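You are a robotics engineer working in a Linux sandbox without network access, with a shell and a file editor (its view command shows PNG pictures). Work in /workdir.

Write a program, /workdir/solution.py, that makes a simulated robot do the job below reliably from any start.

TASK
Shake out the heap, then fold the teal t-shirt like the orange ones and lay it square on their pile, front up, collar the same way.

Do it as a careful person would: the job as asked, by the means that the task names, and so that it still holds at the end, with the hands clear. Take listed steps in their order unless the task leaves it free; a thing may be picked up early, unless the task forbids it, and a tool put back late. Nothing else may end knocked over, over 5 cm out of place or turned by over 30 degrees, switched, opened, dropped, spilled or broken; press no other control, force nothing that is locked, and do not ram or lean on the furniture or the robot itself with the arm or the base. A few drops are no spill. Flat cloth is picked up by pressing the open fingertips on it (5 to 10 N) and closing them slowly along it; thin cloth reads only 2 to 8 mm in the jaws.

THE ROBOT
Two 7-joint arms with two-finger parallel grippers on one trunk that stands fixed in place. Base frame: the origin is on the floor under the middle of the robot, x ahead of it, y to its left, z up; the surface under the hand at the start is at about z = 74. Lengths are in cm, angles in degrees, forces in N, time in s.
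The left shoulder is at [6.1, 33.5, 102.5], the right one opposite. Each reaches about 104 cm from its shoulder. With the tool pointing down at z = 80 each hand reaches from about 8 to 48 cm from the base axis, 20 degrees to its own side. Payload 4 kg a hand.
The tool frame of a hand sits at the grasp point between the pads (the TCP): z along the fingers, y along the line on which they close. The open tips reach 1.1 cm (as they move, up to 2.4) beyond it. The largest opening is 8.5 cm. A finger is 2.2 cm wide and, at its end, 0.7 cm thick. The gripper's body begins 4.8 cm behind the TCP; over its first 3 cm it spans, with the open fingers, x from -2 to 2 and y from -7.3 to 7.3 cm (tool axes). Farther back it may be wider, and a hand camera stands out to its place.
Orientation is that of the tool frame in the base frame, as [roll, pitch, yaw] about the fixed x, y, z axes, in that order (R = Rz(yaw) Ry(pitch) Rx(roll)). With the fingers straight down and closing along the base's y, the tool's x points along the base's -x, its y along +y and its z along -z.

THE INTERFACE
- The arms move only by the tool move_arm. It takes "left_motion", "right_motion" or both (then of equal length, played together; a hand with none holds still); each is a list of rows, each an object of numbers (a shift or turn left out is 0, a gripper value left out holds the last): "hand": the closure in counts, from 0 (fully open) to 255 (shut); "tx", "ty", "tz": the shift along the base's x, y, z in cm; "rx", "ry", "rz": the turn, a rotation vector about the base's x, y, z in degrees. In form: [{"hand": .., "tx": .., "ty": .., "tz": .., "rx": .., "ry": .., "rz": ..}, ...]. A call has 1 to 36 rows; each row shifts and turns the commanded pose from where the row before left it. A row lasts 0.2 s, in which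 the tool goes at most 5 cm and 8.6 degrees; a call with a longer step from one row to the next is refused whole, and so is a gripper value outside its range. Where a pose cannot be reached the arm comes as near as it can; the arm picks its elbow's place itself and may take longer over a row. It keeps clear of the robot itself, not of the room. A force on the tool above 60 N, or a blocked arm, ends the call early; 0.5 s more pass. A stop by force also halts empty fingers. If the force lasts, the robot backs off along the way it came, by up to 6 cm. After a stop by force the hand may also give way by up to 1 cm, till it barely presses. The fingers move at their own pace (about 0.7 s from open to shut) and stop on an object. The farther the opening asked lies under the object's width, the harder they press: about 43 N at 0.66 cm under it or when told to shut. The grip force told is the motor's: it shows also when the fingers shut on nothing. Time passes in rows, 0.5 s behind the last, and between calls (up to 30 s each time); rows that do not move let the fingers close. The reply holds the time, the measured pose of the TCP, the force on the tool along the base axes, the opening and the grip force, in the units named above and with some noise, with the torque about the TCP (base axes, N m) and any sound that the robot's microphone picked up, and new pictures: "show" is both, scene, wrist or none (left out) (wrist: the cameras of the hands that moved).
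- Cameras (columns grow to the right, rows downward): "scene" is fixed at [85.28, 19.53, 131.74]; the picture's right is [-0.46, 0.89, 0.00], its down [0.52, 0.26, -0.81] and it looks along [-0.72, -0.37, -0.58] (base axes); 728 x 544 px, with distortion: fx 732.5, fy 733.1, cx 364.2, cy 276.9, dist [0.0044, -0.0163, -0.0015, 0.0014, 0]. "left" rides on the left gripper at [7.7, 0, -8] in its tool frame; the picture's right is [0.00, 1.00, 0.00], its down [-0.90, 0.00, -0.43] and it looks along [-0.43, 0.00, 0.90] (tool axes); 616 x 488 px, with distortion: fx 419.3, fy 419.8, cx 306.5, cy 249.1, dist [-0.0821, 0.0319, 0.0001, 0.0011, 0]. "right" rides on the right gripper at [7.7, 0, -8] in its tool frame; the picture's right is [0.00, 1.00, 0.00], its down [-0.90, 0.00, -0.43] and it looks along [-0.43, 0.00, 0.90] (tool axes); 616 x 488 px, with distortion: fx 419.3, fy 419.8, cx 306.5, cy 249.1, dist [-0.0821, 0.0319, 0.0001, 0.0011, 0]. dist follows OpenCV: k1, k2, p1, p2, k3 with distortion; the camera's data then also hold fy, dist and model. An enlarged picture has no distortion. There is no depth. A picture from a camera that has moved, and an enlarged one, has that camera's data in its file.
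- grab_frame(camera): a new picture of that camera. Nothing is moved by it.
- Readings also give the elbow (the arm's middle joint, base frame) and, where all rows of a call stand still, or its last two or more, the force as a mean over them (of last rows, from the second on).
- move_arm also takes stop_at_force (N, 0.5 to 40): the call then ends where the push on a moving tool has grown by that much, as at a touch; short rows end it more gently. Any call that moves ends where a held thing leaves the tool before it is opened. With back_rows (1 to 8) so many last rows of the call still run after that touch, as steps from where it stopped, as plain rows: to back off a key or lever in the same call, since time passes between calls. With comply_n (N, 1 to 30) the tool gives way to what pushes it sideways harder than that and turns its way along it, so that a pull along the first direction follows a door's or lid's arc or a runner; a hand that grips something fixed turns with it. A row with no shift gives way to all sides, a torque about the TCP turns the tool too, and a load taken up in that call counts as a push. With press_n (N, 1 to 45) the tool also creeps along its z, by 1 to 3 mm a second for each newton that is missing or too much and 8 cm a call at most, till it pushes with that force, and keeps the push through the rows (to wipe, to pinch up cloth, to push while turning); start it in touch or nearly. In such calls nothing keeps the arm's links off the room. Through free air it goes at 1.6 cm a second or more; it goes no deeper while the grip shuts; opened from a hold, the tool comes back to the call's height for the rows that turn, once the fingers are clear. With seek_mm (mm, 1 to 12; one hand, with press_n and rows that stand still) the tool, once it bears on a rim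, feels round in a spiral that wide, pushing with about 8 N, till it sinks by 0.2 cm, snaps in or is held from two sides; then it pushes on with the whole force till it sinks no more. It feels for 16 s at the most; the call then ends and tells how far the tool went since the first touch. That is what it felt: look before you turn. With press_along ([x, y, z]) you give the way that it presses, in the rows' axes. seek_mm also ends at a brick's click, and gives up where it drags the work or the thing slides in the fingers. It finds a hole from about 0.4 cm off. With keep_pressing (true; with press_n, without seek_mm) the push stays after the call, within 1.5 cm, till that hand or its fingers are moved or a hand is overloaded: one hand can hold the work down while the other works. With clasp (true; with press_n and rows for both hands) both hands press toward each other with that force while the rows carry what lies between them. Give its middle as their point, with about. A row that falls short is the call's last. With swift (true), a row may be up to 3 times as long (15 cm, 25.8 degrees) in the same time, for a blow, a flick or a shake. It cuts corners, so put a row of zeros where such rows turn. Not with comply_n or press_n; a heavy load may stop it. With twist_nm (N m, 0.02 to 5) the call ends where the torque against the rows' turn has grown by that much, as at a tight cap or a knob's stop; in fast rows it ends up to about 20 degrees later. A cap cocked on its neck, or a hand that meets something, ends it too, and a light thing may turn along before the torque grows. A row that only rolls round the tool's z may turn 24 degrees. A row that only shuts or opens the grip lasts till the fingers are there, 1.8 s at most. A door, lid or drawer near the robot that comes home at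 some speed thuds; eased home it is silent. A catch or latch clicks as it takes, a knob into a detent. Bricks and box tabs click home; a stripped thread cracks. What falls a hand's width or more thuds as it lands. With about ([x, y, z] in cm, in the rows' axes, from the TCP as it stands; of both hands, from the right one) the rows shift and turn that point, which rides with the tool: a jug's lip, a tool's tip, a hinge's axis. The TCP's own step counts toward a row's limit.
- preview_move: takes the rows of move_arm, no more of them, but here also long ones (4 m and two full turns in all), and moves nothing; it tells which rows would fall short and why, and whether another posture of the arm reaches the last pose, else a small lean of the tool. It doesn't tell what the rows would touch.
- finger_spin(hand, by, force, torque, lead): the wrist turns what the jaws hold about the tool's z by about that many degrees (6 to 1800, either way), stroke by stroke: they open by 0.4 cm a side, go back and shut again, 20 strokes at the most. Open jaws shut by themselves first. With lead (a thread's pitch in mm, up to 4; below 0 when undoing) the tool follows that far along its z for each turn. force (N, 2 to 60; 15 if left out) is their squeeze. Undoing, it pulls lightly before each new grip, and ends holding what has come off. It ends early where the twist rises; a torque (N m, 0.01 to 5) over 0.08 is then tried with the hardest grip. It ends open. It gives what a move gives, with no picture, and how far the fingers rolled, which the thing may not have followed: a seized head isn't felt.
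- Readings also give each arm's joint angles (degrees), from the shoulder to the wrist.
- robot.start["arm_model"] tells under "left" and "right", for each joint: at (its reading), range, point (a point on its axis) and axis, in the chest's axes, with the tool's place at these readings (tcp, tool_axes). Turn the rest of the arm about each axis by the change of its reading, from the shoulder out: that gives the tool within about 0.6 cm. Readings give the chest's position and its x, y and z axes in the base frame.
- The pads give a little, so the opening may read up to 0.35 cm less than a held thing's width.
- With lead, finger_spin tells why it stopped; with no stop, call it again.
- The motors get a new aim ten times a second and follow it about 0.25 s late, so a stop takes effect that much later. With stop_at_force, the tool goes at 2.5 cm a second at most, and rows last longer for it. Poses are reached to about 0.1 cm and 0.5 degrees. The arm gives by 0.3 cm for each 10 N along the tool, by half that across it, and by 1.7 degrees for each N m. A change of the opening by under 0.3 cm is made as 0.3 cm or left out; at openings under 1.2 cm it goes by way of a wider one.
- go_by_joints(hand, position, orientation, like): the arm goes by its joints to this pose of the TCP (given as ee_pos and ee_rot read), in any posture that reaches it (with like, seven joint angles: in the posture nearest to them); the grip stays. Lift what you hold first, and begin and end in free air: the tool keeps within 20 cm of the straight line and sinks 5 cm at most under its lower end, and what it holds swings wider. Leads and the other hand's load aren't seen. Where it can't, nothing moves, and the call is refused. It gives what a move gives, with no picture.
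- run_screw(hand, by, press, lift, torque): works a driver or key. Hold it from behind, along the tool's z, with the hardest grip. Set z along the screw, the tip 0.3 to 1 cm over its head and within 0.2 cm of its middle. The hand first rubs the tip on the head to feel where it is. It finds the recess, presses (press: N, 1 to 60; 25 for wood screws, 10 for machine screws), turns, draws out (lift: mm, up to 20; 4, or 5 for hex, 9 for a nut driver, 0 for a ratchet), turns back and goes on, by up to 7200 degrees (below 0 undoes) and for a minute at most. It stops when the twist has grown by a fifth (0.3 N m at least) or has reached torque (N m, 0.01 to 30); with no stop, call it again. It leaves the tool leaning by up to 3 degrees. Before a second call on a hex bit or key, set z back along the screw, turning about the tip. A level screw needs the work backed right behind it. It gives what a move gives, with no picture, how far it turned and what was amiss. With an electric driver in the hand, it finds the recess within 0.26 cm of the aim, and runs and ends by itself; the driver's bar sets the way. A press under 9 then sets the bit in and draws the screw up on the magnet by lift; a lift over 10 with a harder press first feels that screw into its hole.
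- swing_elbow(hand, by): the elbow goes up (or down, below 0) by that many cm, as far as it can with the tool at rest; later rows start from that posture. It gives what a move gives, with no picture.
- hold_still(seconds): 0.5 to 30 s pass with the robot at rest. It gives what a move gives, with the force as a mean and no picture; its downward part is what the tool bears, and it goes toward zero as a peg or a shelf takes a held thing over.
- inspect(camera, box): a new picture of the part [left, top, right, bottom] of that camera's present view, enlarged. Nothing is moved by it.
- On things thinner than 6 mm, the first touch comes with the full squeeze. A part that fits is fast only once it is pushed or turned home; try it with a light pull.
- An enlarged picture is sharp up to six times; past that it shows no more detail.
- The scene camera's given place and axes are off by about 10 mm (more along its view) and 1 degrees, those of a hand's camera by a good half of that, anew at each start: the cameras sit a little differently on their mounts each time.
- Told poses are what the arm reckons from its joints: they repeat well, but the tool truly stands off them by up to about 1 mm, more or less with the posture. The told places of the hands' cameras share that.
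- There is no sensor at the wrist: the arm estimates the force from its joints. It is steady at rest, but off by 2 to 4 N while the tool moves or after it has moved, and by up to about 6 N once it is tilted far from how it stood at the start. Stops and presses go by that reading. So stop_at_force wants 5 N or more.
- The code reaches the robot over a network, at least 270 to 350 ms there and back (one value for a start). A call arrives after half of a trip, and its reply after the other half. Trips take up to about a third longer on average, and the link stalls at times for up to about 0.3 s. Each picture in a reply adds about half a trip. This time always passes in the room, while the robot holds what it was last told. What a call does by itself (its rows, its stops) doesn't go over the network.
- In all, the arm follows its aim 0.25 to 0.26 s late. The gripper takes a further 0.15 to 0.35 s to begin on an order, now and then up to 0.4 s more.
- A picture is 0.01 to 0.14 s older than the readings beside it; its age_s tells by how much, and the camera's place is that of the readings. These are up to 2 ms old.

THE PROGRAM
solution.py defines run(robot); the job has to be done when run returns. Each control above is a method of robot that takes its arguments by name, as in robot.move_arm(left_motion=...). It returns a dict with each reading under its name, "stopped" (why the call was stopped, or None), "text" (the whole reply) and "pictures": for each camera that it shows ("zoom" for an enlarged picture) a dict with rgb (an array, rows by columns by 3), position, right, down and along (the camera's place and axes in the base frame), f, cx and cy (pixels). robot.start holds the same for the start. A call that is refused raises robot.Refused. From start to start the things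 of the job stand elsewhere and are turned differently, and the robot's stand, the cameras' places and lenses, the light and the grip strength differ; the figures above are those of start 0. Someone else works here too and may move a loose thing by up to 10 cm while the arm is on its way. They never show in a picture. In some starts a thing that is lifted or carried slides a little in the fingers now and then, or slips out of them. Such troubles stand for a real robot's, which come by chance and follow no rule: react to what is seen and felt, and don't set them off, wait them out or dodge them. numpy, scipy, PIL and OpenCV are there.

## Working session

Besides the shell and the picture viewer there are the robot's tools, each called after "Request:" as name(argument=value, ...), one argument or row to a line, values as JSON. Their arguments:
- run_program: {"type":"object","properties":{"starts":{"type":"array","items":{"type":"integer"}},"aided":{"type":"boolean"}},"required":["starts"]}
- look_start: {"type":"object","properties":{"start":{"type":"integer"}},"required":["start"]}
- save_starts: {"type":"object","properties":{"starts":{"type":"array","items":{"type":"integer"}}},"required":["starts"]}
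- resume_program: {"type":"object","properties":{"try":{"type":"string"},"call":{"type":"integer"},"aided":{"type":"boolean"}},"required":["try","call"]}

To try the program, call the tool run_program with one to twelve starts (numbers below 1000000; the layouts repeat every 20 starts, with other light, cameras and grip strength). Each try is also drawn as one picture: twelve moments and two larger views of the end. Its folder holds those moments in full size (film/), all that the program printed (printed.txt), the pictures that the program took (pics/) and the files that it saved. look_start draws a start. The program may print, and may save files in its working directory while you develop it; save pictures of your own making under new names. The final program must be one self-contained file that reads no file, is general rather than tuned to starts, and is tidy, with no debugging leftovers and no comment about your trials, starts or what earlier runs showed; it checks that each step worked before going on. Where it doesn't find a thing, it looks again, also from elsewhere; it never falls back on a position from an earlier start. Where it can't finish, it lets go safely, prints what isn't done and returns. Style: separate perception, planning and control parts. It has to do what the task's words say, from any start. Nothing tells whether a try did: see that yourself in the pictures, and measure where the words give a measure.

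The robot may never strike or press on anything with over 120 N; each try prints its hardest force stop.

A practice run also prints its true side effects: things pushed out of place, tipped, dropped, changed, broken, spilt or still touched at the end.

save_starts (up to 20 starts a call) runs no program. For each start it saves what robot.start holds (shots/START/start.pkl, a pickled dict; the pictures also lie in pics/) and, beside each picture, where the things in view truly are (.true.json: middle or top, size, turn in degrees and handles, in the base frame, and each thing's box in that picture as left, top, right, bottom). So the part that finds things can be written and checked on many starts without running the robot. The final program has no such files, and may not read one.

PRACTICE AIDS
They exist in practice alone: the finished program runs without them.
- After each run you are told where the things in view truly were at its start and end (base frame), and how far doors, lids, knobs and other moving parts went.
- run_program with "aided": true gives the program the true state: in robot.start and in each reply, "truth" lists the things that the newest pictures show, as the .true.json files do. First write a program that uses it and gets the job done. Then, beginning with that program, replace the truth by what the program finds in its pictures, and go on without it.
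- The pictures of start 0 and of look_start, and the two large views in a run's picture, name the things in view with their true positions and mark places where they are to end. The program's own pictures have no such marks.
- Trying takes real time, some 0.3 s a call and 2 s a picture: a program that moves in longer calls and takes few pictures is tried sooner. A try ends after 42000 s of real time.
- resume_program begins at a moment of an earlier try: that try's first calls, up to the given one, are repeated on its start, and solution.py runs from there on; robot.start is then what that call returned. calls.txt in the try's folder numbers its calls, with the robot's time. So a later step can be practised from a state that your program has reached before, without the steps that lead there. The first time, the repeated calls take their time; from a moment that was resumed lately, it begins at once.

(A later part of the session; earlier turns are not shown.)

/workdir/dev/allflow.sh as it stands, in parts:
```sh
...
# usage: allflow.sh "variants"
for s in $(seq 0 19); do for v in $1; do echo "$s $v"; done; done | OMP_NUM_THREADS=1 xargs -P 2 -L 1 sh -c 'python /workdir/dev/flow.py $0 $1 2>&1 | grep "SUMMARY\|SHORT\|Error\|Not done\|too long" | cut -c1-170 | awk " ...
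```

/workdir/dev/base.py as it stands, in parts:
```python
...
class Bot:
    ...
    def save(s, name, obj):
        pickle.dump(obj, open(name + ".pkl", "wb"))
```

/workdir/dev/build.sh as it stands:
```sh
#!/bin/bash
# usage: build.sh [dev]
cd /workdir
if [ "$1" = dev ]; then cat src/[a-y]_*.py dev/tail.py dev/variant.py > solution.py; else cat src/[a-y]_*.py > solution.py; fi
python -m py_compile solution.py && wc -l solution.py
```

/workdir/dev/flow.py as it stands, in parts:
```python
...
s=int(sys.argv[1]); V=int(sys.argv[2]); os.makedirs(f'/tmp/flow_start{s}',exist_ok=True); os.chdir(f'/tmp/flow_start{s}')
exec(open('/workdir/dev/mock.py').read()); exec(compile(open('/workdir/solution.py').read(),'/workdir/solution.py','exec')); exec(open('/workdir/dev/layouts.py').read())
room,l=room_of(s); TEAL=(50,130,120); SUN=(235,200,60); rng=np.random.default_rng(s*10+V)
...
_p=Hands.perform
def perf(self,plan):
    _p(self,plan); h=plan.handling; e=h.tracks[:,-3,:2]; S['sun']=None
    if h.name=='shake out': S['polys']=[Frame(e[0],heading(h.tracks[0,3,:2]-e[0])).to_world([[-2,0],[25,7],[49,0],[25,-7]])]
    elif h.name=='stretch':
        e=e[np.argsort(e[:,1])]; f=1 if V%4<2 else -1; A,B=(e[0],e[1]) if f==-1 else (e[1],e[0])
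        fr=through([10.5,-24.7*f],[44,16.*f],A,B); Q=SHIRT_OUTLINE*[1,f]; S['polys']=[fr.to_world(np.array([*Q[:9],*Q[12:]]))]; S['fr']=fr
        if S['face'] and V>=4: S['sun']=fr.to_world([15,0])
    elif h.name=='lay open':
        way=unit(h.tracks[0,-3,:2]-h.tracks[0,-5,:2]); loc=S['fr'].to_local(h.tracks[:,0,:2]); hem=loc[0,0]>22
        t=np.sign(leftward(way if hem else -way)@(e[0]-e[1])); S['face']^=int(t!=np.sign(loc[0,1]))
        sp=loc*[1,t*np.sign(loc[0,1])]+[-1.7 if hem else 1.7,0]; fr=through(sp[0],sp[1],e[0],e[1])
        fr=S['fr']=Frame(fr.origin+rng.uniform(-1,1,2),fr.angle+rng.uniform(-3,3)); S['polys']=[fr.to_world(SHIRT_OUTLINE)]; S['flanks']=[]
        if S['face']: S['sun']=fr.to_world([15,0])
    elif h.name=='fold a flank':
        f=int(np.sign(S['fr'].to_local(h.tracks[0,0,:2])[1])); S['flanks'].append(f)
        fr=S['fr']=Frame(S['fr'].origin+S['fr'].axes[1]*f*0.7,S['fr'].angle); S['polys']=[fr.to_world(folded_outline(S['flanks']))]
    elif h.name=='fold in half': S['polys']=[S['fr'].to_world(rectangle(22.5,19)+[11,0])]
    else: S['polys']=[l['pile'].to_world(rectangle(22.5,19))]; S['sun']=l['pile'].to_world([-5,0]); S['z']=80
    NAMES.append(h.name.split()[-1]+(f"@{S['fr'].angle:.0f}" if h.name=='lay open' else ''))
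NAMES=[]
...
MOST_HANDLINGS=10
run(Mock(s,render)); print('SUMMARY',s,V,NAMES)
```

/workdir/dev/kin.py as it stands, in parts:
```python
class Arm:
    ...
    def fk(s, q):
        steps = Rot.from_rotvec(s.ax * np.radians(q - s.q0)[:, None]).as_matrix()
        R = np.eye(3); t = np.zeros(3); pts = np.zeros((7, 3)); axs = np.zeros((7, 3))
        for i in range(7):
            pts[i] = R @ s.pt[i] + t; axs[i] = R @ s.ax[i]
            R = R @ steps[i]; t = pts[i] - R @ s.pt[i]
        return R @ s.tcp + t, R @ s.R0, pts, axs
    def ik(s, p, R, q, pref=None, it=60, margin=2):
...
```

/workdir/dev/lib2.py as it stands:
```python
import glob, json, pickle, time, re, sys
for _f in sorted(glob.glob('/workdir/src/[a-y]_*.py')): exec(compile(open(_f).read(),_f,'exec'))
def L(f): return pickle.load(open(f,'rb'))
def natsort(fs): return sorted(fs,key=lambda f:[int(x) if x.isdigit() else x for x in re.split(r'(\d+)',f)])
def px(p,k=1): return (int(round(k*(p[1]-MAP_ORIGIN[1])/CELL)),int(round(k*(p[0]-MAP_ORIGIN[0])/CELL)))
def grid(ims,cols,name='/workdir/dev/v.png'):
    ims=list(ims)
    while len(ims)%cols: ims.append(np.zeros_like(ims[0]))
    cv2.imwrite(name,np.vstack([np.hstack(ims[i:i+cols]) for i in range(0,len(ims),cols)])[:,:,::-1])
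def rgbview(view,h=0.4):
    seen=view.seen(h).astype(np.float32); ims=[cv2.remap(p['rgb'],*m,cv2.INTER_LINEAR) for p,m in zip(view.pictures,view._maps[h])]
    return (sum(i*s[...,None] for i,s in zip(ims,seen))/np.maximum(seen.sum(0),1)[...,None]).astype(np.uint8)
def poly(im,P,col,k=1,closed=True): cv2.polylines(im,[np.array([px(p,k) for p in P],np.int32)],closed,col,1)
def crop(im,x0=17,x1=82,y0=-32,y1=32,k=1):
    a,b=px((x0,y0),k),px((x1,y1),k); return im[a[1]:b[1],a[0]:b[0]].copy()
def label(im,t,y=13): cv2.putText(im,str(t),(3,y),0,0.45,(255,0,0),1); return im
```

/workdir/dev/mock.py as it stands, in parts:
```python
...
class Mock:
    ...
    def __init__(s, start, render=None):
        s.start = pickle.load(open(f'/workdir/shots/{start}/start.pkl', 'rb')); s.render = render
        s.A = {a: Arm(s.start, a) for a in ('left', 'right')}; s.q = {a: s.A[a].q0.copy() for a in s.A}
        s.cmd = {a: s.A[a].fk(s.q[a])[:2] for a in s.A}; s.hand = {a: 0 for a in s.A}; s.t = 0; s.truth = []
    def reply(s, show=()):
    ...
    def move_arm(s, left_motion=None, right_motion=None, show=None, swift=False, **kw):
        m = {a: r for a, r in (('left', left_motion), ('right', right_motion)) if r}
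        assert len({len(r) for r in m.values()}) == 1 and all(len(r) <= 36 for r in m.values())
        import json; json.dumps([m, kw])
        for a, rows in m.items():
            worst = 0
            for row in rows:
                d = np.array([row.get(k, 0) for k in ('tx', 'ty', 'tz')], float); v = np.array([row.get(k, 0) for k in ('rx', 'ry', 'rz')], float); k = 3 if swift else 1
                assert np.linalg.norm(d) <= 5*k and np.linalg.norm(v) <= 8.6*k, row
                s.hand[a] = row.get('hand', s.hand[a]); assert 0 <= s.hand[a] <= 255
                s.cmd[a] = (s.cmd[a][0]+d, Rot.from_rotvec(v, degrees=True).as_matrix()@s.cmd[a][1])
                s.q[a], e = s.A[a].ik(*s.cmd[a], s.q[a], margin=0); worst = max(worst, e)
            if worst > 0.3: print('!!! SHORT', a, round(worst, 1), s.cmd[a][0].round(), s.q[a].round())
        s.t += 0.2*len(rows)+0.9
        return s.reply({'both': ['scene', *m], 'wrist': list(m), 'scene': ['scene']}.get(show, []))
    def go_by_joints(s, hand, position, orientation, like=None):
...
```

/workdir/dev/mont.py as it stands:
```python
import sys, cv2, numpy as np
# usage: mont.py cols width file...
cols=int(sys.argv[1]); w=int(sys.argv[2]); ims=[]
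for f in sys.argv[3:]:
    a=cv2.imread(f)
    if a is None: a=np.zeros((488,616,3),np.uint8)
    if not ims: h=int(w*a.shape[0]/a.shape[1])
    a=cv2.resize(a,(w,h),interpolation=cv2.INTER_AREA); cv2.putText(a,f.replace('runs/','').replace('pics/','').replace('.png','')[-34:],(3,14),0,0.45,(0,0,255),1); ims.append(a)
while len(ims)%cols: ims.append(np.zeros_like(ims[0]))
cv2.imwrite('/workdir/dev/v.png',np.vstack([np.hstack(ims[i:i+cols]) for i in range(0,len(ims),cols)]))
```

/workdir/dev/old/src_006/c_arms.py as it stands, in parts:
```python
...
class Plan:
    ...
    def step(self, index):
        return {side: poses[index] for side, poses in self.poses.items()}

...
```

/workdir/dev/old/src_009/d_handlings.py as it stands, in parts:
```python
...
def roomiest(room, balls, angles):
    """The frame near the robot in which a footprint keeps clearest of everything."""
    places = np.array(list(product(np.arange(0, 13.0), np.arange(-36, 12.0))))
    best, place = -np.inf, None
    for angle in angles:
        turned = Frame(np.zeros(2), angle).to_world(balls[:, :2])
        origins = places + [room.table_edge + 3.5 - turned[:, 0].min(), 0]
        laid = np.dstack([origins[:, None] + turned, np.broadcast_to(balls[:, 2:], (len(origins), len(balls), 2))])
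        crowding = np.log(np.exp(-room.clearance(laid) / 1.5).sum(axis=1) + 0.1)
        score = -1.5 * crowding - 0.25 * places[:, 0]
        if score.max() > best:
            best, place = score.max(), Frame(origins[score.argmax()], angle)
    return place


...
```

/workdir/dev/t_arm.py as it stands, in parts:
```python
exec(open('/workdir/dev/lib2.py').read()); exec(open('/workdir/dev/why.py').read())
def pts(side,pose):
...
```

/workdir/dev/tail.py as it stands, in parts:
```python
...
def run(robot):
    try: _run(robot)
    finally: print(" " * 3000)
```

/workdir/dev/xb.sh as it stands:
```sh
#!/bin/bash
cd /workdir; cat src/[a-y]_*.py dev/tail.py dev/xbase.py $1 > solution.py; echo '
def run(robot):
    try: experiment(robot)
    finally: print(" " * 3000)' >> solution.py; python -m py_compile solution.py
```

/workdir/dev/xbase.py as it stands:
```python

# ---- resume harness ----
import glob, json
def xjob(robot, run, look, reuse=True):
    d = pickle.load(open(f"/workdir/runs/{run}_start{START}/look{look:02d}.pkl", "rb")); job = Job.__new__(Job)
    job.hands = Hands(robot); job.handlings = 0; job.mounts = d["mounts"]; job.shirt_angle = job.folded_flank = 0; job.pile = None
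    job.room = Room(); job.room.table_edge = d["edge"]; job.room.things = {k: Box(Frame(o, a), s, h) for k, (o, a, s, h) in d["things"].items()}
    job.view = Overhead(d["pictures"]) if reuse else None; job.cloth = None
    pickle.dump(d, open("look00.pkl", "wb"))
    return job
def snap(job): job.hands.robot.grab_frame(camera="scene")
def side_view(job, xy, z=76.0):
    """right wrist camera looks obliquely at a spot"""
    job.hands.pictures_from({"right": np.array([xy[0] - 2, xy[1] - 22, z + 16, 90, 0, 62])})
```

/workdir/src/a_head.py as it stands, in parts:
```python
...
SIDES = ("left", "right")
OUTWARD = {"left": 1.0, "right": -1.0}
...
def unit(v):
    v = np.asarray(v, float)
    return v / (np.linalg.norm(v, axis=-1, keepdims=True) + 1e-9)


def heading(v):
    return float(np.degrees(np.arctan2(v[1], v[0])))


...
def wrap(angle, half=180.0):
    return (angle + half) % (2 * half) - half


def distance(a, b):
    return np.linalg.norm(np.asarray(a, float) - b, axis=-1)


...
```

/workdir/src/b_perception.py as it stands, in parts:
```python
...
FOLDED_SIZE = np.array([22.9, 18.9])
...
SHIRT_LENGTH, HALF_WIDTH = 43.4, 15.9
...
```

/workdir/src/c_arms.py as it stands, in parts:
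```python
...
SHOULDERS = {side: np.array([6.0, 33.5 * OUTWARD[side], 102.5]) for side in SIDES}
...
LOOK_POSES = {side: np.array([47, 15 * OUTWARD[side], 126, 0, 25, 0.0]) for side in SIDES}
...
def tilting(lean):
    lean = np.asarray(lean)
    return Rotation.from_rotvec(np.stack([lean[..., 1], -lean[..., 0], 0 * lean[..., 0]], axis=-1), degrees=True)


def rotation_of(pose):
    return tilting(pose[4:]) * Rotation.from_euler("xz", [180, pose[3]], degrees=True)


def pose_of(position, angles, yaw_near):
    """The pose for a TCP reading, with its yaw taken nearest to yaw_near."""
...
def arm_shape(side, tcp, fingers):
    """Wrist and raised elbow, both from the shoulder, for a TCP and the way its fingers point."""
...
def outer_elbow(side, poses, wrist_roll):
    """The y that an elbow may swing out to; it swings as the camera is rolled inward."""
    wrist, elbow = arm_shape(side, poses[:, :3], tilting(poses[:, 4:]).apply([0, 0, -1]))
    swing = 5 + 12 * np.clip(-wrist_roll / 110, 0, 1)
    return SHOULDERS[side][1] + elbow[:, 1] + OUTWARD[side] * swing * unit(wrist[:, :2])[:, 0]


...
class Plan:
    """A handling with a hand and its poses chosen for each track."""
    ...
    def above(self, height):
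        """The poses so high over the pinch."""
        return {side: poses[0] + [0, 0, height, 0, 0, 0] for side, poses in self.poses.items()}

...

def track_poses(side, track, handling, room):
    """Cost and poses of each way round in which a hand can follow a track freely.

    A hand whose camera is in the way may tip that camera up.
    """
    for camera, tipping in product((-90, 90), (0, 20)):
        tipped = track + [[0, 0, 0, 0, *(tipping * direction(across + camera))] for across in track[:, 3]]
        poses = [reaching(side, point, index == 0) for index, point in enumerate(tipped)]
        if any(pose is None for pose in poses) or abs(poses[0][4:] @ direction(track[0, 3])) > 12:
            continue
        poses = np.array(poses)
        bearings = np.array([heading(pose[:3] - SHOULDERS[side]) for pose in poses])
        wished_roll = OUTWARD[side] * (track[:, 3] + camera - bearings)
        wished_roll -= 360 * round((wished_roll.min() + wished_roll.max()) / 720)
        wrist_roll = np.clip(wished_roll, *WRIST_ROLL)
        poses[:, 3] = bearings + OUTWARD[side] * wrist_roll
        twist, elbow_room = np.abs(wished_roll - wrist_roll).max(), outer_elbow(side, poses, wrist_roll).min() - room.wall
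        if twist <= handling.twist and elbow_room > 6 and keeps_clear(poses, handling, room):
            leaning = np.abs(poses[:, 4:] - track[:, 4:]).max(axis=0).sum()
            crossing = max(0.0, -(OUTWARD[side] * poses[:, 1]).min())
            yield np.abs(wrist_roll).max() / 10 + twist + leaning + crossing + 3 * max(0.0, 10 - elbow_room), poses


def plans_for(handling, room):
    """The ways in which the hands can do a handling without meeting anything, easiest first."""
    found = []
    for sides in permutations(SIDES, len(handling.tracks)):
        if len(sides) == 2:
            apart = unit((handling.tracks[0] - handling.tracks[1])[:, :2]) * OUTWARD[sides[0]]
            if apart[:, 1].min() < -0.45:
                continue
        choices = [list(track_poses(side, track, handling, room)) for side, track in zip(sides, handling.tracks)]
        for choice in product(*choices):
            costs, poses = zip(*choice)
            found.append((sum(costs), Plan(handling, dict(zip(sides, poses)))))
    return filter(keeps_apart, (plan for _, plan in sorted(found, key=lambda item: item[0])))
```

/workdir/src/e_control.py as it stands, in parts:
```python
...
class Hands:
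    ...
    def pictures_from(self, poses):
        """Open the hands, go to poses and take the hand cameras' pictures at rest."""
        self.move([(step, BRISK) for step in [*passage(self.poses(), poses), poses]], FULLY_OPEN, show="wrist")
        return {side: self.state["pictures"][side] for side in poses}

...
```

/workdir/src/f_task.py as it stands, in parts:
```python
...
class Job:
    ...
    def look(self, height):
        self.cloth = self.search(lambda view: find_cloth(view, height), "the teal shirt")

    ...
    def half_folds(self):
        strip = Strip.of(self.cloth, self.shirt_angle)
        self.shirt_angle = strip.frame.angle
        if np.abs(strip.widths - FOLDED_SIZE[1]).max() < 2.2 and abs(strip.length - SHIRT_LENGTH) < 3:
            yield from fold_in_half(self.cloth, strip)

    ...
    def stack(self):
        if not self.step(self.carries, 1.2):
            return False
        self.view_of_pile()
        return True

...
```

```bash
cd /workdir && python - <<'EOF'
p='dev/mock.py'; s=open(p).read()
s=s.replace("""        for a, rows in m.items():
            worst = 0
            for row in rows:""","""        log = {a: [s.A[a].fk(s.q[a])] * len(next(iter(m.values()))) for a in s.A}
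        for a, rows in m.items():
            worst = 0; log[a] = []
            for row in rows:""")
s=s.replace("worst = max(worst, e)\n","worst = max(worst, e); log[a].append(s.A[a].fk(s.q[a]))\n")
s=s.replace("        s.t += 0.2*len(rows)+0.9\n","""        for l, r in zip(log['left'], log['right']):
            fore = [np.linspace(k[2][3], k[2][5], 8) for k in (l, r)]; whole = [np.vstack([f, np.linspace(k[2][5], k[0] - 14 * k[1][:, 2], 5)]) for f, k in zip(fore, (l, r))]
            s.log.append((r[2][3][1], min(np.linalg.norm(fore[i][:, None] - whole[1 - i], axis=-1).min() for i in (0, 1)), *r[0], *r[1][:, 2], *r[1][:, 0]))
        s.t += 0.2*len(rows)+0.9
""")
s=s.replace("s.t = 0; s.truth = []","s.t = 0; s.truth = []; s.log = []")
open(p,'w').write(s)
p='dev/flow.py'; s=open(p).read()
s=s.replace("    _p(self,plan); h=plan.handling;","    n0=len(self.robot.log); _p(self,plan); lg=np.array(self.robot.log[n0:]); h=plan.handling;")
s=s.replace("""if h.name=='lay open' else ''))""","""if h.name=='lay open' else '')+(f" W{lg[:,0].min()-room.wall:.0f}" if lg[:,0].min()-room.wall<6 else '')+(f" A{lg[:,1].min():.0f}" if lg[:,1].min()<13 else ''))""")
s=s.replace("run(Mock(s,render)); print","MK=Mock(s,render); run(MK); np.save(f'/tmp/mocklog_{s}_{V}.npy',np.array(MK.log)); print")
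open(p,'w').write(s)
EOF
sed -i 's/elbow_room > 6 and/elbow_room > -6 and/' src/c_arms.py; dev/build.sh dev; for s in 2 4 7 9 10 12 14 15 17; do for v in 1 2; do echo "$s $v"; done; done | OMP_NUM_THREADS=1 xargs -P 2 -L 1 sh -c 'python /workdir/dev/flow.py $0 $1 2>&1 | grep "SUMMARY\|SHORT\|Error\|Not done\|too long" | cut -c1-170'
python - <<'EOF'
exec(open('/workdir/dev/lib2.py').read())
D=np.vstack([np.load(f) for f in glob.glob('/tmp/mocklog_*.npy')]); tcp,f,x=D[:,2:5],D[:,5:8],D[:,8:11]
P=np.array([pose_of(t,Rotation.from_matrix(np.column_stack([xx,np.cross(ff,xx),ff])).as_euler('xyz',degrees=True),0) for t,ff,xx in zip(tcp,f,x)])
b=np.array([heading(p[:3]-SHOULDERS['right']) for p in P]); roll=-wrap(P[:,3]-b)
pred=outer_elbow('right',P,roll); k=D[:,0]<-33
import matplotlib; matplotlib.use('Agg'); import matplotlib.pyplot as plt
fig,ax=plt.subplots(1,2,figsize=(14,6)); c=ax[0].scatter(pred,D[:,0],c=roll,s=6,cmap='jet'); plt.colorbar(c); ax[0].plot([-50,-20],[-50,-20]); ax[0].set_xlim(-52,-20); ax[0].set_ylim(-50,-20)
w,e=arm_shape('right',P[:,:3],f); ax[1].scatter(roll,(D[:,0]+33.5-e[:,1])/np.maximum(unit(w[:,:2])[:,0],0.3),c=w[:,2],s=6,cmap='jet'); plt.savefig('/workdir/dev/v.png')
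EOF
```

```text
1467 solution.py
SUMMARY 2 2 ['out', 'stretch', 'open@87 A10', 'open@3', 'flank A7', 'flank A1', 'half', 'pile']
SUMMARY 2 1 ['out', 'stretch', 'open@91 A11', 'open@2', 'flank A7', 'flank A3', 'half', 'pile']
SUMMARY 4 1 ['out', 'stretch', 'open@87', 'open@3 W6', 'flank A9', 'flank A5', 'half', 'pile']
SUMMARY 4 2 ['out', 'stretch', 'open@93 A13', 'open@7', 'flank A10', 'flank A4', 'half', 'pile']
SUMMARY 7 1 ['out', 'stretch', 'open@102', 'open@2 W4', 'flank A10', 'flank A10', 'half', 'pile']
SUMMARY 7 2 ['out', 'stretch', 'open@98 A11', 'open@3', 'flank A12', 'flank A11', 'half', 'pile']
SUMMARY 9 1 ['out', 'stretch', 'open@102', 'open@11 W1', 'flank', 'flank A7', 'half', 'pile']
SUMMARY 9 2 ['out', 'stretch', 'open@99 A13', 'open@10', 'flank', 'flank A8', 'half', 'pile']
SUMMARY 10 1 ['out', 'stretch', 'open@92', 'open@7', 'flank', 'flank A8', 'half', 'pile']
SUMMARY 10 2 ['out', 'stretch', 'open@92 A12', 'open@4', 'flank A12', 'flank A10', 'half', 'pile']
SUMMARY 12 1 ['out', 'stretch', 'open@102', 'open@14 W2', 'flank', 'flank', 'half', 'pile']
SUMMARY 12 2 ['out', 'stretch', 'open@99 A12', 'open@12', 'flank', 'flank', 'half', 'pile']
SUMMARY 14 2 ['out', 'stretch', 'open@91 A12', 'open@10', 'flank', 'flank A6', 'half', 'pile']
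SUMMARY 14 1 ['out', 'stretch', 'open@87 A13', 'open@9 W4', 'flank', 'flank A8', 'half', 'pile']
SUMMARY 15 2 ['out', 'stretch', 'open@87', 'open@2', 'flank A11', 'flank A10', 'half', 'pile']
SUMMARY 15 1 ['out', 'stretch', 'open@92', 'open@0 W5', 'flank A12', 'flank A11', 'half', 'pile']
SUMMARY 17 2 ['out', 'stretch', 'open@90 A12', 'open@8', 'flank', 'flank A9', 'half', 'pile']
SUMMARY 17 1 ['out', 'stretch', 'open@90', 'open@8 W2', 'flank', 'flank A8', 'half', 'pile']Traceback (most recent call last):
  File "<stdin>", line 6, in <module>
ModuleNotFoundError: No module named 'matplotlib'
```

```bash
cd /workdir && cat > dev/t_elbow.py <<'EOF'
exec(open('/workdir/dev/lib2.py').read())
D=np.vstack([np.load(f) for f in glob.glob('/tmp/mocklog_*.npy')]); tcp,f,x=D[:,2:5],D[:,5:8],D[:,8:11]
P=np.array([pose_of(t,Rotation.from_matrix(np.column_stack([xx,np.cross(ff,xx),ff])).as_euler('xyz',degrees=True),0) for t,ff,xx in zip(tcp,f,x)])
b=np.array([heading(p[:3]-SHOULDERS['right']) for p in P]); roll=-wrap(P[:,3]-b)
pred=outer_elbow('right',P,roll)
for lo in range(-50,-30,2):
    k=(pred>=lo)&(pred<lo+2)
    if k.any(): print('pred',lo,k.sum(),'actual pct',np.percentile(D[k,0],[0,5,50,95]).round(1))
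for i in np.argsort(D[:,0])[:200:12]: print(D[i,0].round(1),pred[i].round(1),P[i].round(),roll[i].round())
EOF
python dev/t_elbow.py
```

```text
pred -44 4 actual pct [-36.3 -36.3 -36.1 -35.7]
pred -42 254 actual pct [-42.2 -40.6 -34.  -29.1]
pred -40 2372 actual pct [-42.3 -35.3 -33.7 -31.7]
pred -38 1545 actual pct [-41.8 -36.5 -33.6 -26.5]
pred -36 1872 actual pct [-39.8 -35.5 -32.3 -28.1]
pred -34 763 actual pct [-38.9 -36.  -30.6 -26.6]
pred -32 654 actual pct [-38.1 -33.8 -29.8 -24.8]
-42.3 -40.0 [ 49. -21.  88.  90.  -0.  -0.] -74.0
-41.8 -38.0 [ 44. -16.  91.  98.   0.   0.] -73.0
-41.4 -38.3 [ 46. -16.  94.  94.  -0.   0.] -70.0
-40.7 -39.1 [ 32. -17.  92.  87.   2.   0.] -55.0
-40.6 -40.6 [ 36. -18. 100.  70.   7.   0.] -43.0
-40.3 -39.6 [ 33. -18.  92.  91.   2.  -0.] -60.0
-40.0 -37.4 [ 42. -21.  79.  90.  -0.  -0.] -71.0
-39.7 -36.9 [ 40. -16.  86.  98.   0.  -0.] -71.0
-39.3 -34.7 [ 39. -10. 101.   7.   6.  10.] 29.0
-39.0 -36.8 [ 40. -21.  77.  90.  -0.  -0.] -70.0
-38.8 -36.7 [ 39. -21.  77.  90.  -0.  -0.] -69.0
-38.6 -35.4 [ 37. -16.  86.  90.   0.   0.] -60.0
-38.4 -40.6 [ 36. -18. 100.  70.   7.  -0.] -43.0
-38.2 -37.1 [ 37. -12. 104.   2.   9.   9.] 31.0
-38.0 -40.4 [ 36. -18. 102.  60.   9.   0.] -33.0
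-37.8 -36.0 [ 45. -16. 108.  52.   0.   0.] -27.0
-37.6 -37.6 [ 54. -13. 100. 102.   0.  -0.] -79.0
```

```bash
cd /workdir && cat > dev/t_post.py <<'EOF'
exec(open('/workdir/dev/mock.py').read()); exec(open('/workdir/dev/lib2.py').read())
m=Mock(4)
for side in SIDES:
  A=m.A[side]; print(A.lim.tolist())
  for like in ([12, 10, -12, 65, 10, 80, -20],[-20, 10, -12, 65, 10, 80, -20],[30, 10, 10, 65, 10, 80, -20],[12, 10, 10, 65, 10, 80, -20],[40, 10, -12, 65, 10, 80, -20],[50, 10, -12, 65, 0, 80, -20],[60, 15, -30, 65, 0, 80, -20],[60, 15, 20, 65, 0, 80, -20]):
    pose=LOOK_POSES[side]+[0,8*OUTWARD[side],-4,0,0,0]; q,e=A.ik(pose[:3],rotation_of(pose).as_matrix(),like); pose=LOOK_POSES[side]; q2,e=A.ik(pose[:3],rotation_of(pose).as_matrix(),q)
    print(side,like,q.round(),q2.round(),A.fk(q2)[2][3].round(1))
EOF
python dev/t_post.py
```

```text
[[-175.0, 175.0], [-126.0, 126.0], [-175.0, 175.0], [2.0, 145.0], [-175.0, 175.0], [-117.0, 117.0], [-175.0, 175.0]]
left [12, 10, -12, 65, 10, 80, -20] [  8.  -1. -11.  81.   8.  76. -19.] [ 16.   5. -19.  67.  16.  87. -33.] [  9.6  32.6 144.4]
left [-20, 10, -12, 65, 10, 80, -20] [ -8.  -1. -26.  81.   7.  76. -19.] [  3.   6. -36.  67.  19.  88. -35.] [ 10.4  33.5 144.3]
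left [30, 10, 10, 65, 10, 80, -20] [ 30.  -2.  10.  82.   9.  77. -20.] [ 35.   4.   3.  68.  13.  86. -31.] [  9.   31.6 144.4]
left [12, 10, 10, 65, 10, 80, -20] [ 21.  -2.   2.  82.   8.  77. -20.] [ 28.   5.  -6.  68.  14.  87. -31.] [  9.2  31.9 144.4]
left [40, 10, -12, 65, 10, 80, -20] [ 22.  -2.   3.  82.   8.  76. -20.] [ 29.   5.  -5.  68.  14.  86. -31.] [  9.2  31.9 144.4]
left [50, 10, -12, 65, 0, 80, -20] [ 28.  -2.   8.  82.   9.  77. -20.] [ 34.   4.   2.  68.  13.  86. -31.] [  9.   31.6 144.4]
left [60, 15, -30, 65, 0, 80, -20] [ 22.  -2.   2.  82.   8.  77. -20.] [ 28.   5.  -5.  68.  14.  86. -31.] [  9.2  31.9 144.4]
left [60, 15, 20, 65, 0, 80, -20] [ 52.  -3.  31.  82.  11.  77. -22.] [ 56.   4.  26.  69.  10.  86. -29.] [  8.3  30.6 144.4]
[[-175.0, 175.0], [-126.0, 126.0], [-175.0, 175.0], [2.0, 145.0], [-175.0, 175.0], [-117.0, 117.0], [-175.0, 175.0]]
right [12, 10, -12, 65, 10, 80, -20] [  8.  -2. -11.  81.   8.  76. -19.] [ 16.   5. -19.  67.  16.  87. -33.] [  9.6 -32.5 144.4]
right [-20, 10, -12, 65, 10, 80, -20] [ -8.  -1. -26.  81.   7.  76. -19.] [  3.   6. -36.  67.  19.  88. -35.] [ 10.4 -33.4 144.3]
right [30, 10, 10, 65, 10, 80, -20] [ 30.  -2.  10.  82.   9.  77. -20.] [ 35.   4.   3.  68.  13.  86. -31.] [  9.  -31.6 144.4]
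right [12, 10, 10, 65, 10, 80, -20] [ 21.  -2.   2.  82.   8.  77. -20.] [ 28.   5.  -6.  68.  14.  86. -31.] [  9.2 -31.9 144.4]
right [40, 10, -12, 65, 10, 80, -20] [ 22.  -2.   3.  82.   8.  76. -20.] [ 29.   5.  -5.  68.  14.  86. -31.] [  9.2 -31.9 144.4]
right [50, 10, -12, 65, 0, 80, -20] [ 28.  -2.   8.  82.   9.  77. -20.] [ 34.   4.   2.  68.  13.  86. -31.] [  9.  -31.6 144.4]
right [60, 15, -30, 65, 0, 80, -20] [ 22.  -2.   2.  82.   8.  76. -20.] [ 28.   5.  -5.  68.  14.  86. -31.] [  9.2 -31.9 144.4]
right [60, 15, 20, 65, 0, 80, -20] [ 52.  -3.  31.  83.  11.  77. -22.] [ 56.   4.  26.  69.  10.  86. -29.] [  8.4 -30.6 144.4]
```

```bash
cd /workdir && python - <<'EOF'
p='src/c_arms.py'; s=open(p).read()
s=s.replace("elbow_room > -6 and","elbow_room > 4 and")
s=s.replace('''def track_poses(side''','''def arms_gap(plan):
    """How near a forearm comes to the other arm, if both elbows are raised."""
    if len(plan.poses) < 2:
        return np.inf
    limbs = []
    for side, poses in plan.poses.items():
        poses = np.vstack([poses, plan.above(13)[side]])
        fingers = tilting(poses[:, 4:]).apply([0, 0, -1])
        wrist, elbow = arm_shape(side, poses[:, :3], fingers)
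        limbs.append(SHOULDERS[side] + np.array([*np.linspace(elbow, wrist, 6), wrist + 8 * fingers, wrist + 16 * fingers]))
    return distance(limbs[0][:, None], limbs[1]).min()


def track_poses(side''')
s=s.replace('''            found.append((sum(costs), Plan(handling, dict(zip(sides, poses)))))
''','''            plan = Plan(handling, dict(zip(sides, poses)))
            found.append((sum(costs) + 6 * max(0.0, 16 - arms_gap(plan)), plan))
''')
open(p,'w').write(s)
p='src/d_handlings.py'; s=open(p).read()
s=s.replace("score = -1.5 * crowding - 0.25 * places[:, 0]","score = -1.5 * crowding - 0.25 * np.abs(room.table_edge + places[:, 0] - 24)")
open(p,'w').write(s)
EOF
cat > dev/x1.py <<'EOF'
def experiment(robot):
    job = xjob(robot, "010", 1); job.folded_flank = 1; job.shirt_angle = 4
    for side in SIDES:
        s0 = job.hands.state; s = job.hands.state = robot.swing_elbow(hand=side, by=10)
        print(side, s0["time"], s0[side + "_elbow"], s0[side + "_joint angles"], "->", s["time"], s[side + "_elbow"], s[side + "_joint angles"], s["text"][:300])
    job.step(job.second_flank_folds, 0.5) and job.step(job.half_folds, 0.7) and job.stack()
    job.look(1.0)
EOF
dev/xb.sh dev/x1.py; tail -16 runs/010_start4/calls.txt
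```

```text
47 182.7 s move_arm
48 186.5 s move_arm
49 187.6 s preview_move
50 195.7 s move_arm
51 198.5 s move_arm
52 201.5 s move_arm
53 203.2 s move_arm
54 205.2 s move_arm
55 208.4 s move_arm
56 210.1 s preview_move
57 210.4 s preview_move
58 216.4 s move_arm
59 217.8 s move_arm
60 220.6 s move_arm
61 226.0 s move_arm
62 228.6 s go_by_joints
```

Request:
resume_program(
  try="010_start4",
  call=55,
  aided=true,
)

```text
start 4: the program ran to its end; ended at 232 s after 9 calls; force stops 0; side effects: none; picture: runs/011_start4/film.png
truly, at the start (base frame, cm): teal t-shirt middle [48.5, -1.3, 77.4], its own corners (two of the hem, then the upper outer ends) [[47.8, -5.7, 74.1], [45.8, -0.7, 74.2], [47.5, 10.3, 74.1], [54.3, -5.2, 74.1]], the middle of its top edge [48.6, 1.6, 79.7], 18% lying open; folded orange t-shirt middle [45.9, 36.0, 78.0], turned -115.0 degrees; folded orange t-shirt middle [46.7, 36.3, 75.9], turned -117.0 degrees; laundry board middle [46.6, 36.2, 74.4], turned -116.0 degrees; laundry tub middle [65.4, -33.8, 78.2], turned -100.0 degrees
truly, at the end (base frame, cm): teal t-shirt middle [50.2, 0.2, 74.8], its own corners (two of the hem, then the upper outer ends) [[72.3, 6.6, 75.3], [71.1, -0.9, 76.6], [38.6, -2.0, 77.4], [41.2, -1.5, 75.5]], the middle of its top edge [30.7, -1.2, 74.2], 52% lying open
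```

```bash
cd /workdir && cut -c1-420 runs/011_start4/printed.txt | sed 's/ g[0-9.]* q7/ q7/g'; K=1.4 C=3 python dev/looks.py 011 4:1-8
```

```text
left 208.4 [10.5, 33.51, 144.3] [2.1, 6.6, -36.5, 66.7, 19.1, 87.5, -35.1] -> 209.8 [10.5, 33.51, 144.3] [2.1, 6.6, -36.5, 66.7, 19.1, 87.6, -35.2] time: 209.8
left_ee_pos: [47.06, 14.96, 126.02]
left_ee_rot: [-179.9, -25.1, 0.1]
left_contact_force: [-0.4, -0.3, 1.9]
left_torque: [0.08, -0.08, -0.09]
left_gripper_width: 8.53
left_grasp_force: 0.0
left_joint angles: [2.1, 6.6, -36.5, 66.7, 19.1, 87.6, -35.2]
left_elbow: [10.5, 33.51, 144.3]
left
right 209.8 [14.5, -37.22, 143.51] [-20.3, 13.8, -73.1, 66.1, 32.2, 91.9, -44.4] -> 211.4 [12.51, -35.5, 144.0] [-13.7, 10.2, -59.6, 66.1, 25.9, 89.7, -39.9] time: 211.4
left_ee_pos: [47.06, 14.96, 126.01]
left_ee_rot: [-179.9, -25.1, 0.1]
left_contact_force: [-0.2, -0.1, 1.9]
left_torque: [0.05, -0.04, -0.09]
left_gripper_width: 8.53
left_grasp_force: 0.0
left_joint angles: [2.1, 6.6, -36.5, 66.7, 19.1, 87.6, -35.2]
left_elbow: [10.5, 33.51, 144.3]
righ
   fit sc130 at [28.6 -0.3] a3.3 body 1.00 extra 6 up False
   edges [9.3 9.2 9.  8.7 8.9 9.2 9.4 9.5 9.4 9.5 9.7] [19.  20.9 21.7 20.3 16.1 15.9 16.1 16.1 15.7 15.9 15.8]
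DO fold a flank {'right': ([42.5, -19.5, 76.2, 3.3, 20.0, 1.1], [41.4, -1.2, 78.0, 3.3, 20.8, -13.8]), 'left': ([69.5, -12.1, 76.2, 3.3, 20.0, 1.1], [69.0, -2.7, 78.0, 3.3, 20.8, -13.8])}
   t=217.4 real=102 n=22 {} None | l [69.5, -12.0, 76.9] F[0.4, 0.5, 1.7] w3.67 q7=-58.9 el[40, 11, 115] | r [42.5, -19.5, 76.9] F[0.8, -1.0, 0.4] w3.6 q7=-136.4 el[31, -29, 136] |
   t=220.8 real=135 n=3 {'press_n': 7.0} None | r [42.7, -19.4, 76.9] F[2.3, 2.6, 8.2] w0.35 q7=-135.6 el[31, -30, 136] | l [69.8, -12.0, 76.7] F[0.1, 0.6, 7.6] w0.35 q7=-58.7 el[40, 11, 114] |
   t=224.9 real=179 n=11 {'show': 'scene'} None | l [68.9, -2.7, 77.5] F[-0.4, 0.4, 2.9] w0.33 q7=-59.7 el[41, 24, 124] | r [41.4, -1.3, 77.6] F[0.6, 0.6, -1.1] w0.35 q7=-101.4 el[29, -12, 131] |
   t=226.5 real=194 n=1 {} None | r [41.4, -1.3, 77.6] F[0.9, 0.6, -1.5] w2.95 q7=-101.4 el[29, -12, 131] | l [68.9, -2.7, 77.5] F[-0.2, 0.6, 2.0] w3.05 q7=-59.7 el[41, 24, 124] |
   t=228.6 real=209 n=6 {} None | l [68.8, 0.3, 90.1] F[-0.9, 0.8, 0.8] w3.05 q7=-52.7 el[38, 29, 130] | r [41.2, 1.8, 90.0] F[1.1, 1.8, -1.8] w2.95 q7=-87.9 el[26, -17, 136] |
STEP second_flank_folds True
   t=231.8 real=213 n=12 {'show': 'wrist'} None | l [47.0, 15.0, 125.9] F[1.4, 2.0, 1.3] w8.47 q7=-36.5 el[11, 34, 144] | r [47.1, -15.1, 125.9] F[0.4, -0.3, -2.9] w8.53 q7=-33.5 el[10, -33, 144] |
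LOOK 1 t 231.8 active 17 {'centre': [50.2, 0.2, 74.8], 'corners': [[31.9, 7.4, 75.0], [32.4, -10.9, 74.5], [72.8, -5.0, 75.2], [72.3, 10.9, 74.9]], 'top_z': 77.7, 'own_corners': [[72.3, 6.6, 75.3], [71.1, -0.9, 76.6], [38.6, -2.0, 77.4], [41.2, -1.5, 75.5]], 'lies_open': 0.52, 'neck': [30.7, -1.2, 74.2]}
   strip [29.6 -1.8] 5.6 len 43.1 off 0.3 [19.4 19.4 19.  18.7 18.6 18.6 18.5 18.1 17.7 17.1 16. ]
STEP half_folds False
                                                                                                                                                                                                                                                                                                                                                                                                                                    
```

View /workdir/dev/v.png

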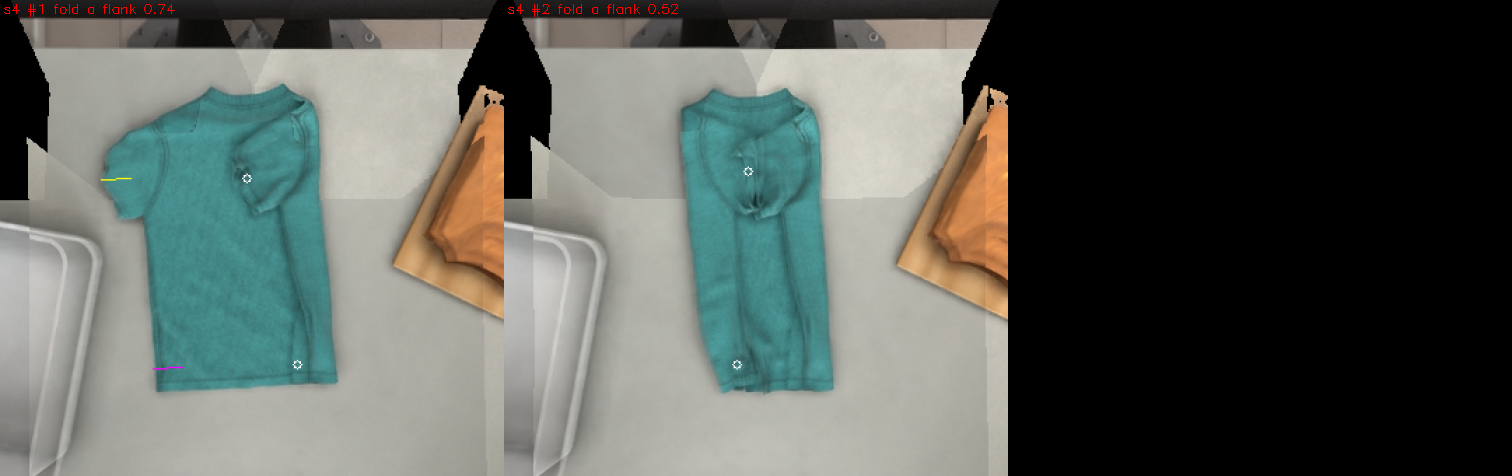

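```bash
cd /workdir && ls runs/011_start4/pics runs/011_start4/film; python dev/mont.py 2 750 $(ls runs/011_start4/pics/*.png | tail -3) $(ls runs/011_start4/film/* | tail -1)
```

```text
runs/011_start4/film:
00_183s.png
01_183s.png
02_196s.png
03_196s.png
04_208s.png
05_208s.png
06_221s.png
07_221s.png
08_225s.png
09_225s.png
10_232s.png
11_232s.png

runs/011_start4/pics:
084_left.json
084_left.png
084_right.json
084_right.png
092_scene.json
092_scene.png
095_left.json
095_left.png
095_right.json
095_right.png
```

View /workdir/dev/v.png

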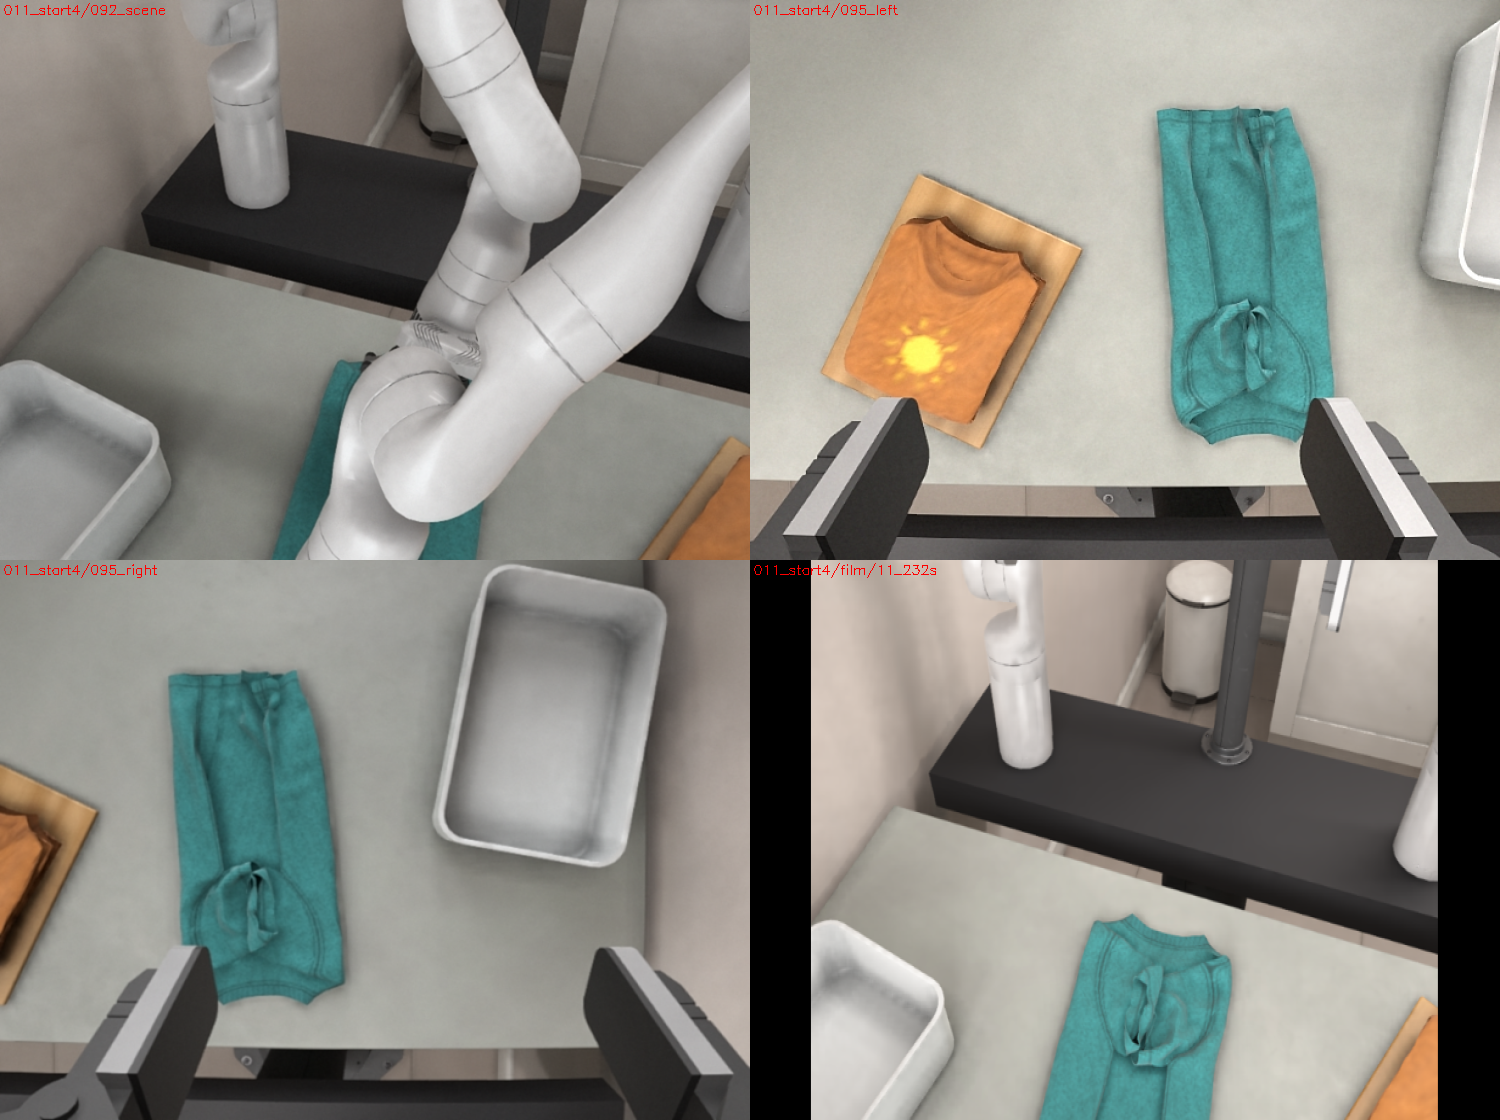

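View /workdir/runs/011_start4/film.png

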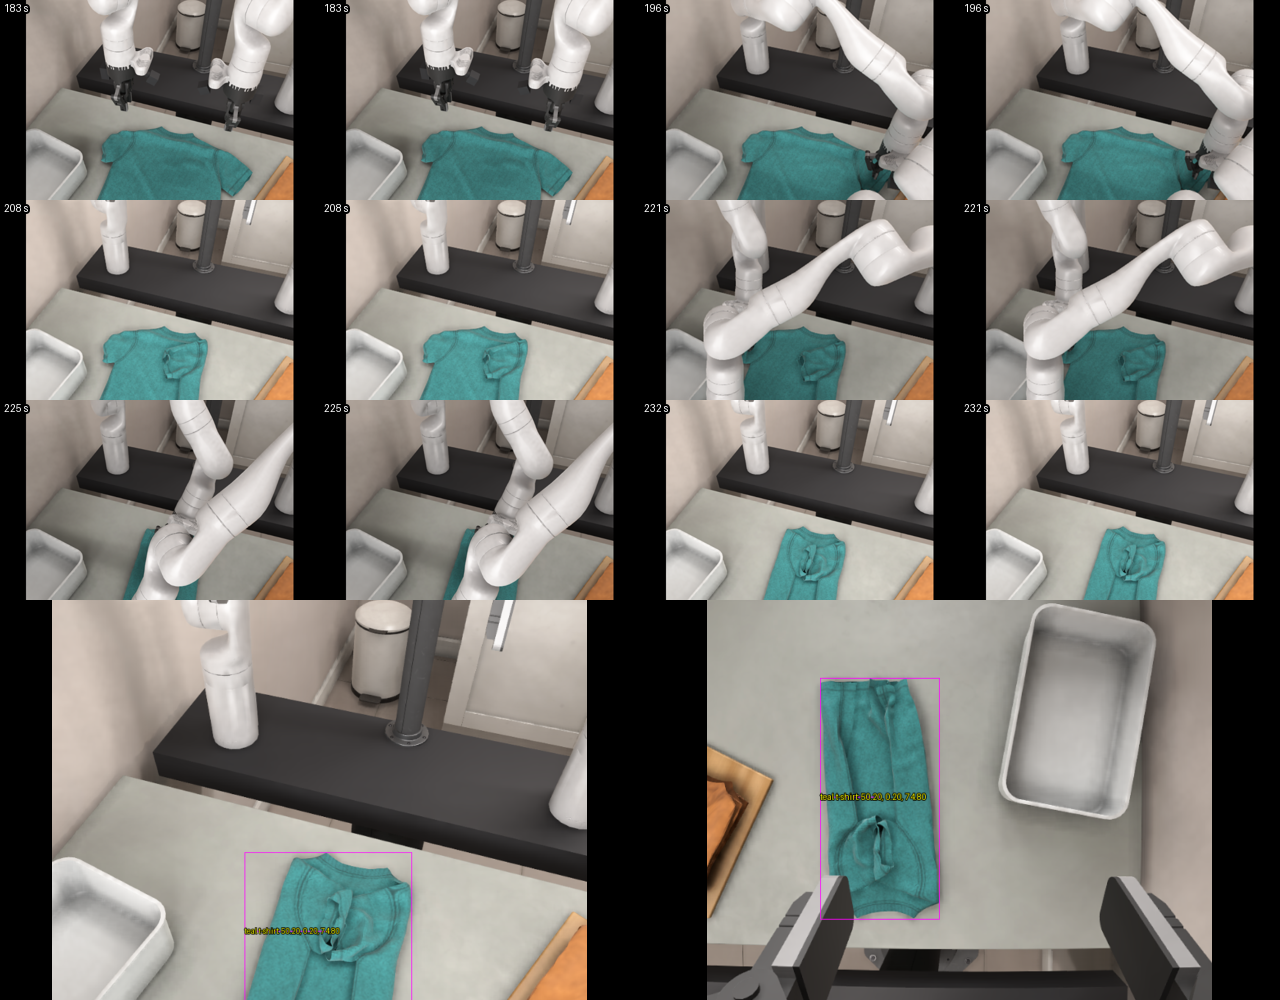

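```bash
cd /workdir && python - <<'EOF'
p='src/f_task.py'; s=open(p).read()
s=s.replace("""        if np.abs(strip.widths - FOLDED_SIZE[1]).max() < 2.2 and abs(strip.length - SHIRT_LENGTH) < 3:""","""        excess = strip.widths - FOLDED_SIZE[1]
        if excess.max() < 2.2 and excess[:5].min() > -2.2 and excess.min() > -4.5 and abs(strip.length - SHIRT_LENGTH) < 3:""")
open(p,'w').write(s)
EOF
cat > dev/x1.py <<'EOF'
def experiment(robot):
    job = xjob(robot, "011", 1); job.shirt_angle = 4
    job.step(job.half_folds, 0.7) and job.stack()
    job.hands.pictures_from({"left": np.array([42, 10, 98, 60, 28, 48.0])})
    job.look(1.0)
EOF
dev/xb.sh dev/x1.py; tail -3 runs/011_start4/calls.txt
```

```text
62 226.5 s move_arm
63 228.6 s move_arm
64 231.8 s move_arm
```

Request:
resume_program(
  try="011_start4",
  call=64,
  aided=true,
)

```text
start 4: the program ran to its end; ended at 295 s after 18 calls; force stops 0; side effects: none; picture: runs/012_start4/film.png
truly, at the start (base frame, cm): teal t-shirt middle [48.5, -1.3, 77.4], its own corners (two of the hem, then the upper outer ends) [[47.8, -5.7, 74.1], [45.8, -0.7, 74.2], [47.5, 10.3, 74.1], [54.3, -5.2, 74.1]], the middle of its top edge [48.6, 1.6, 79.7], 18% lying open; folded orange t-shirt middle [45.9, 36.0, 78.0], turned -115.0 degrees; folded orange t-shirt middle [46.7, 36.3, 75.9], turned -117.0 degrees; laundry board middle [46.6, 36.2, 74.4], turned -116.0 degrees; laundry tub middle [65.4, -33.8, 78.2], turned -100.0 degrees
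truly, at the end (base frame, cm): teal t-shirt middle [45.4, 36.5, 80.4], its own corners (two of the hem, then the upper outer ends) [[53.6, 39.5, 79.8], [49.7, 28.1, 79.7], [49.8, 33.1, 79.3], [48.5, 34.4, 81.2]], the middle of its top edge [56.6, 30.7, 78.8], 32% lying open; folded orange t-shirt middle [45.8, 36.0, 78.0], turned -115.0 degrees; folded orange t-shirt middle [46.6, 36.3, 75.9], turned -117.0 degrees; laundry board middle [46.6, 36.2, 74.4], turned -116.0 degrees
```

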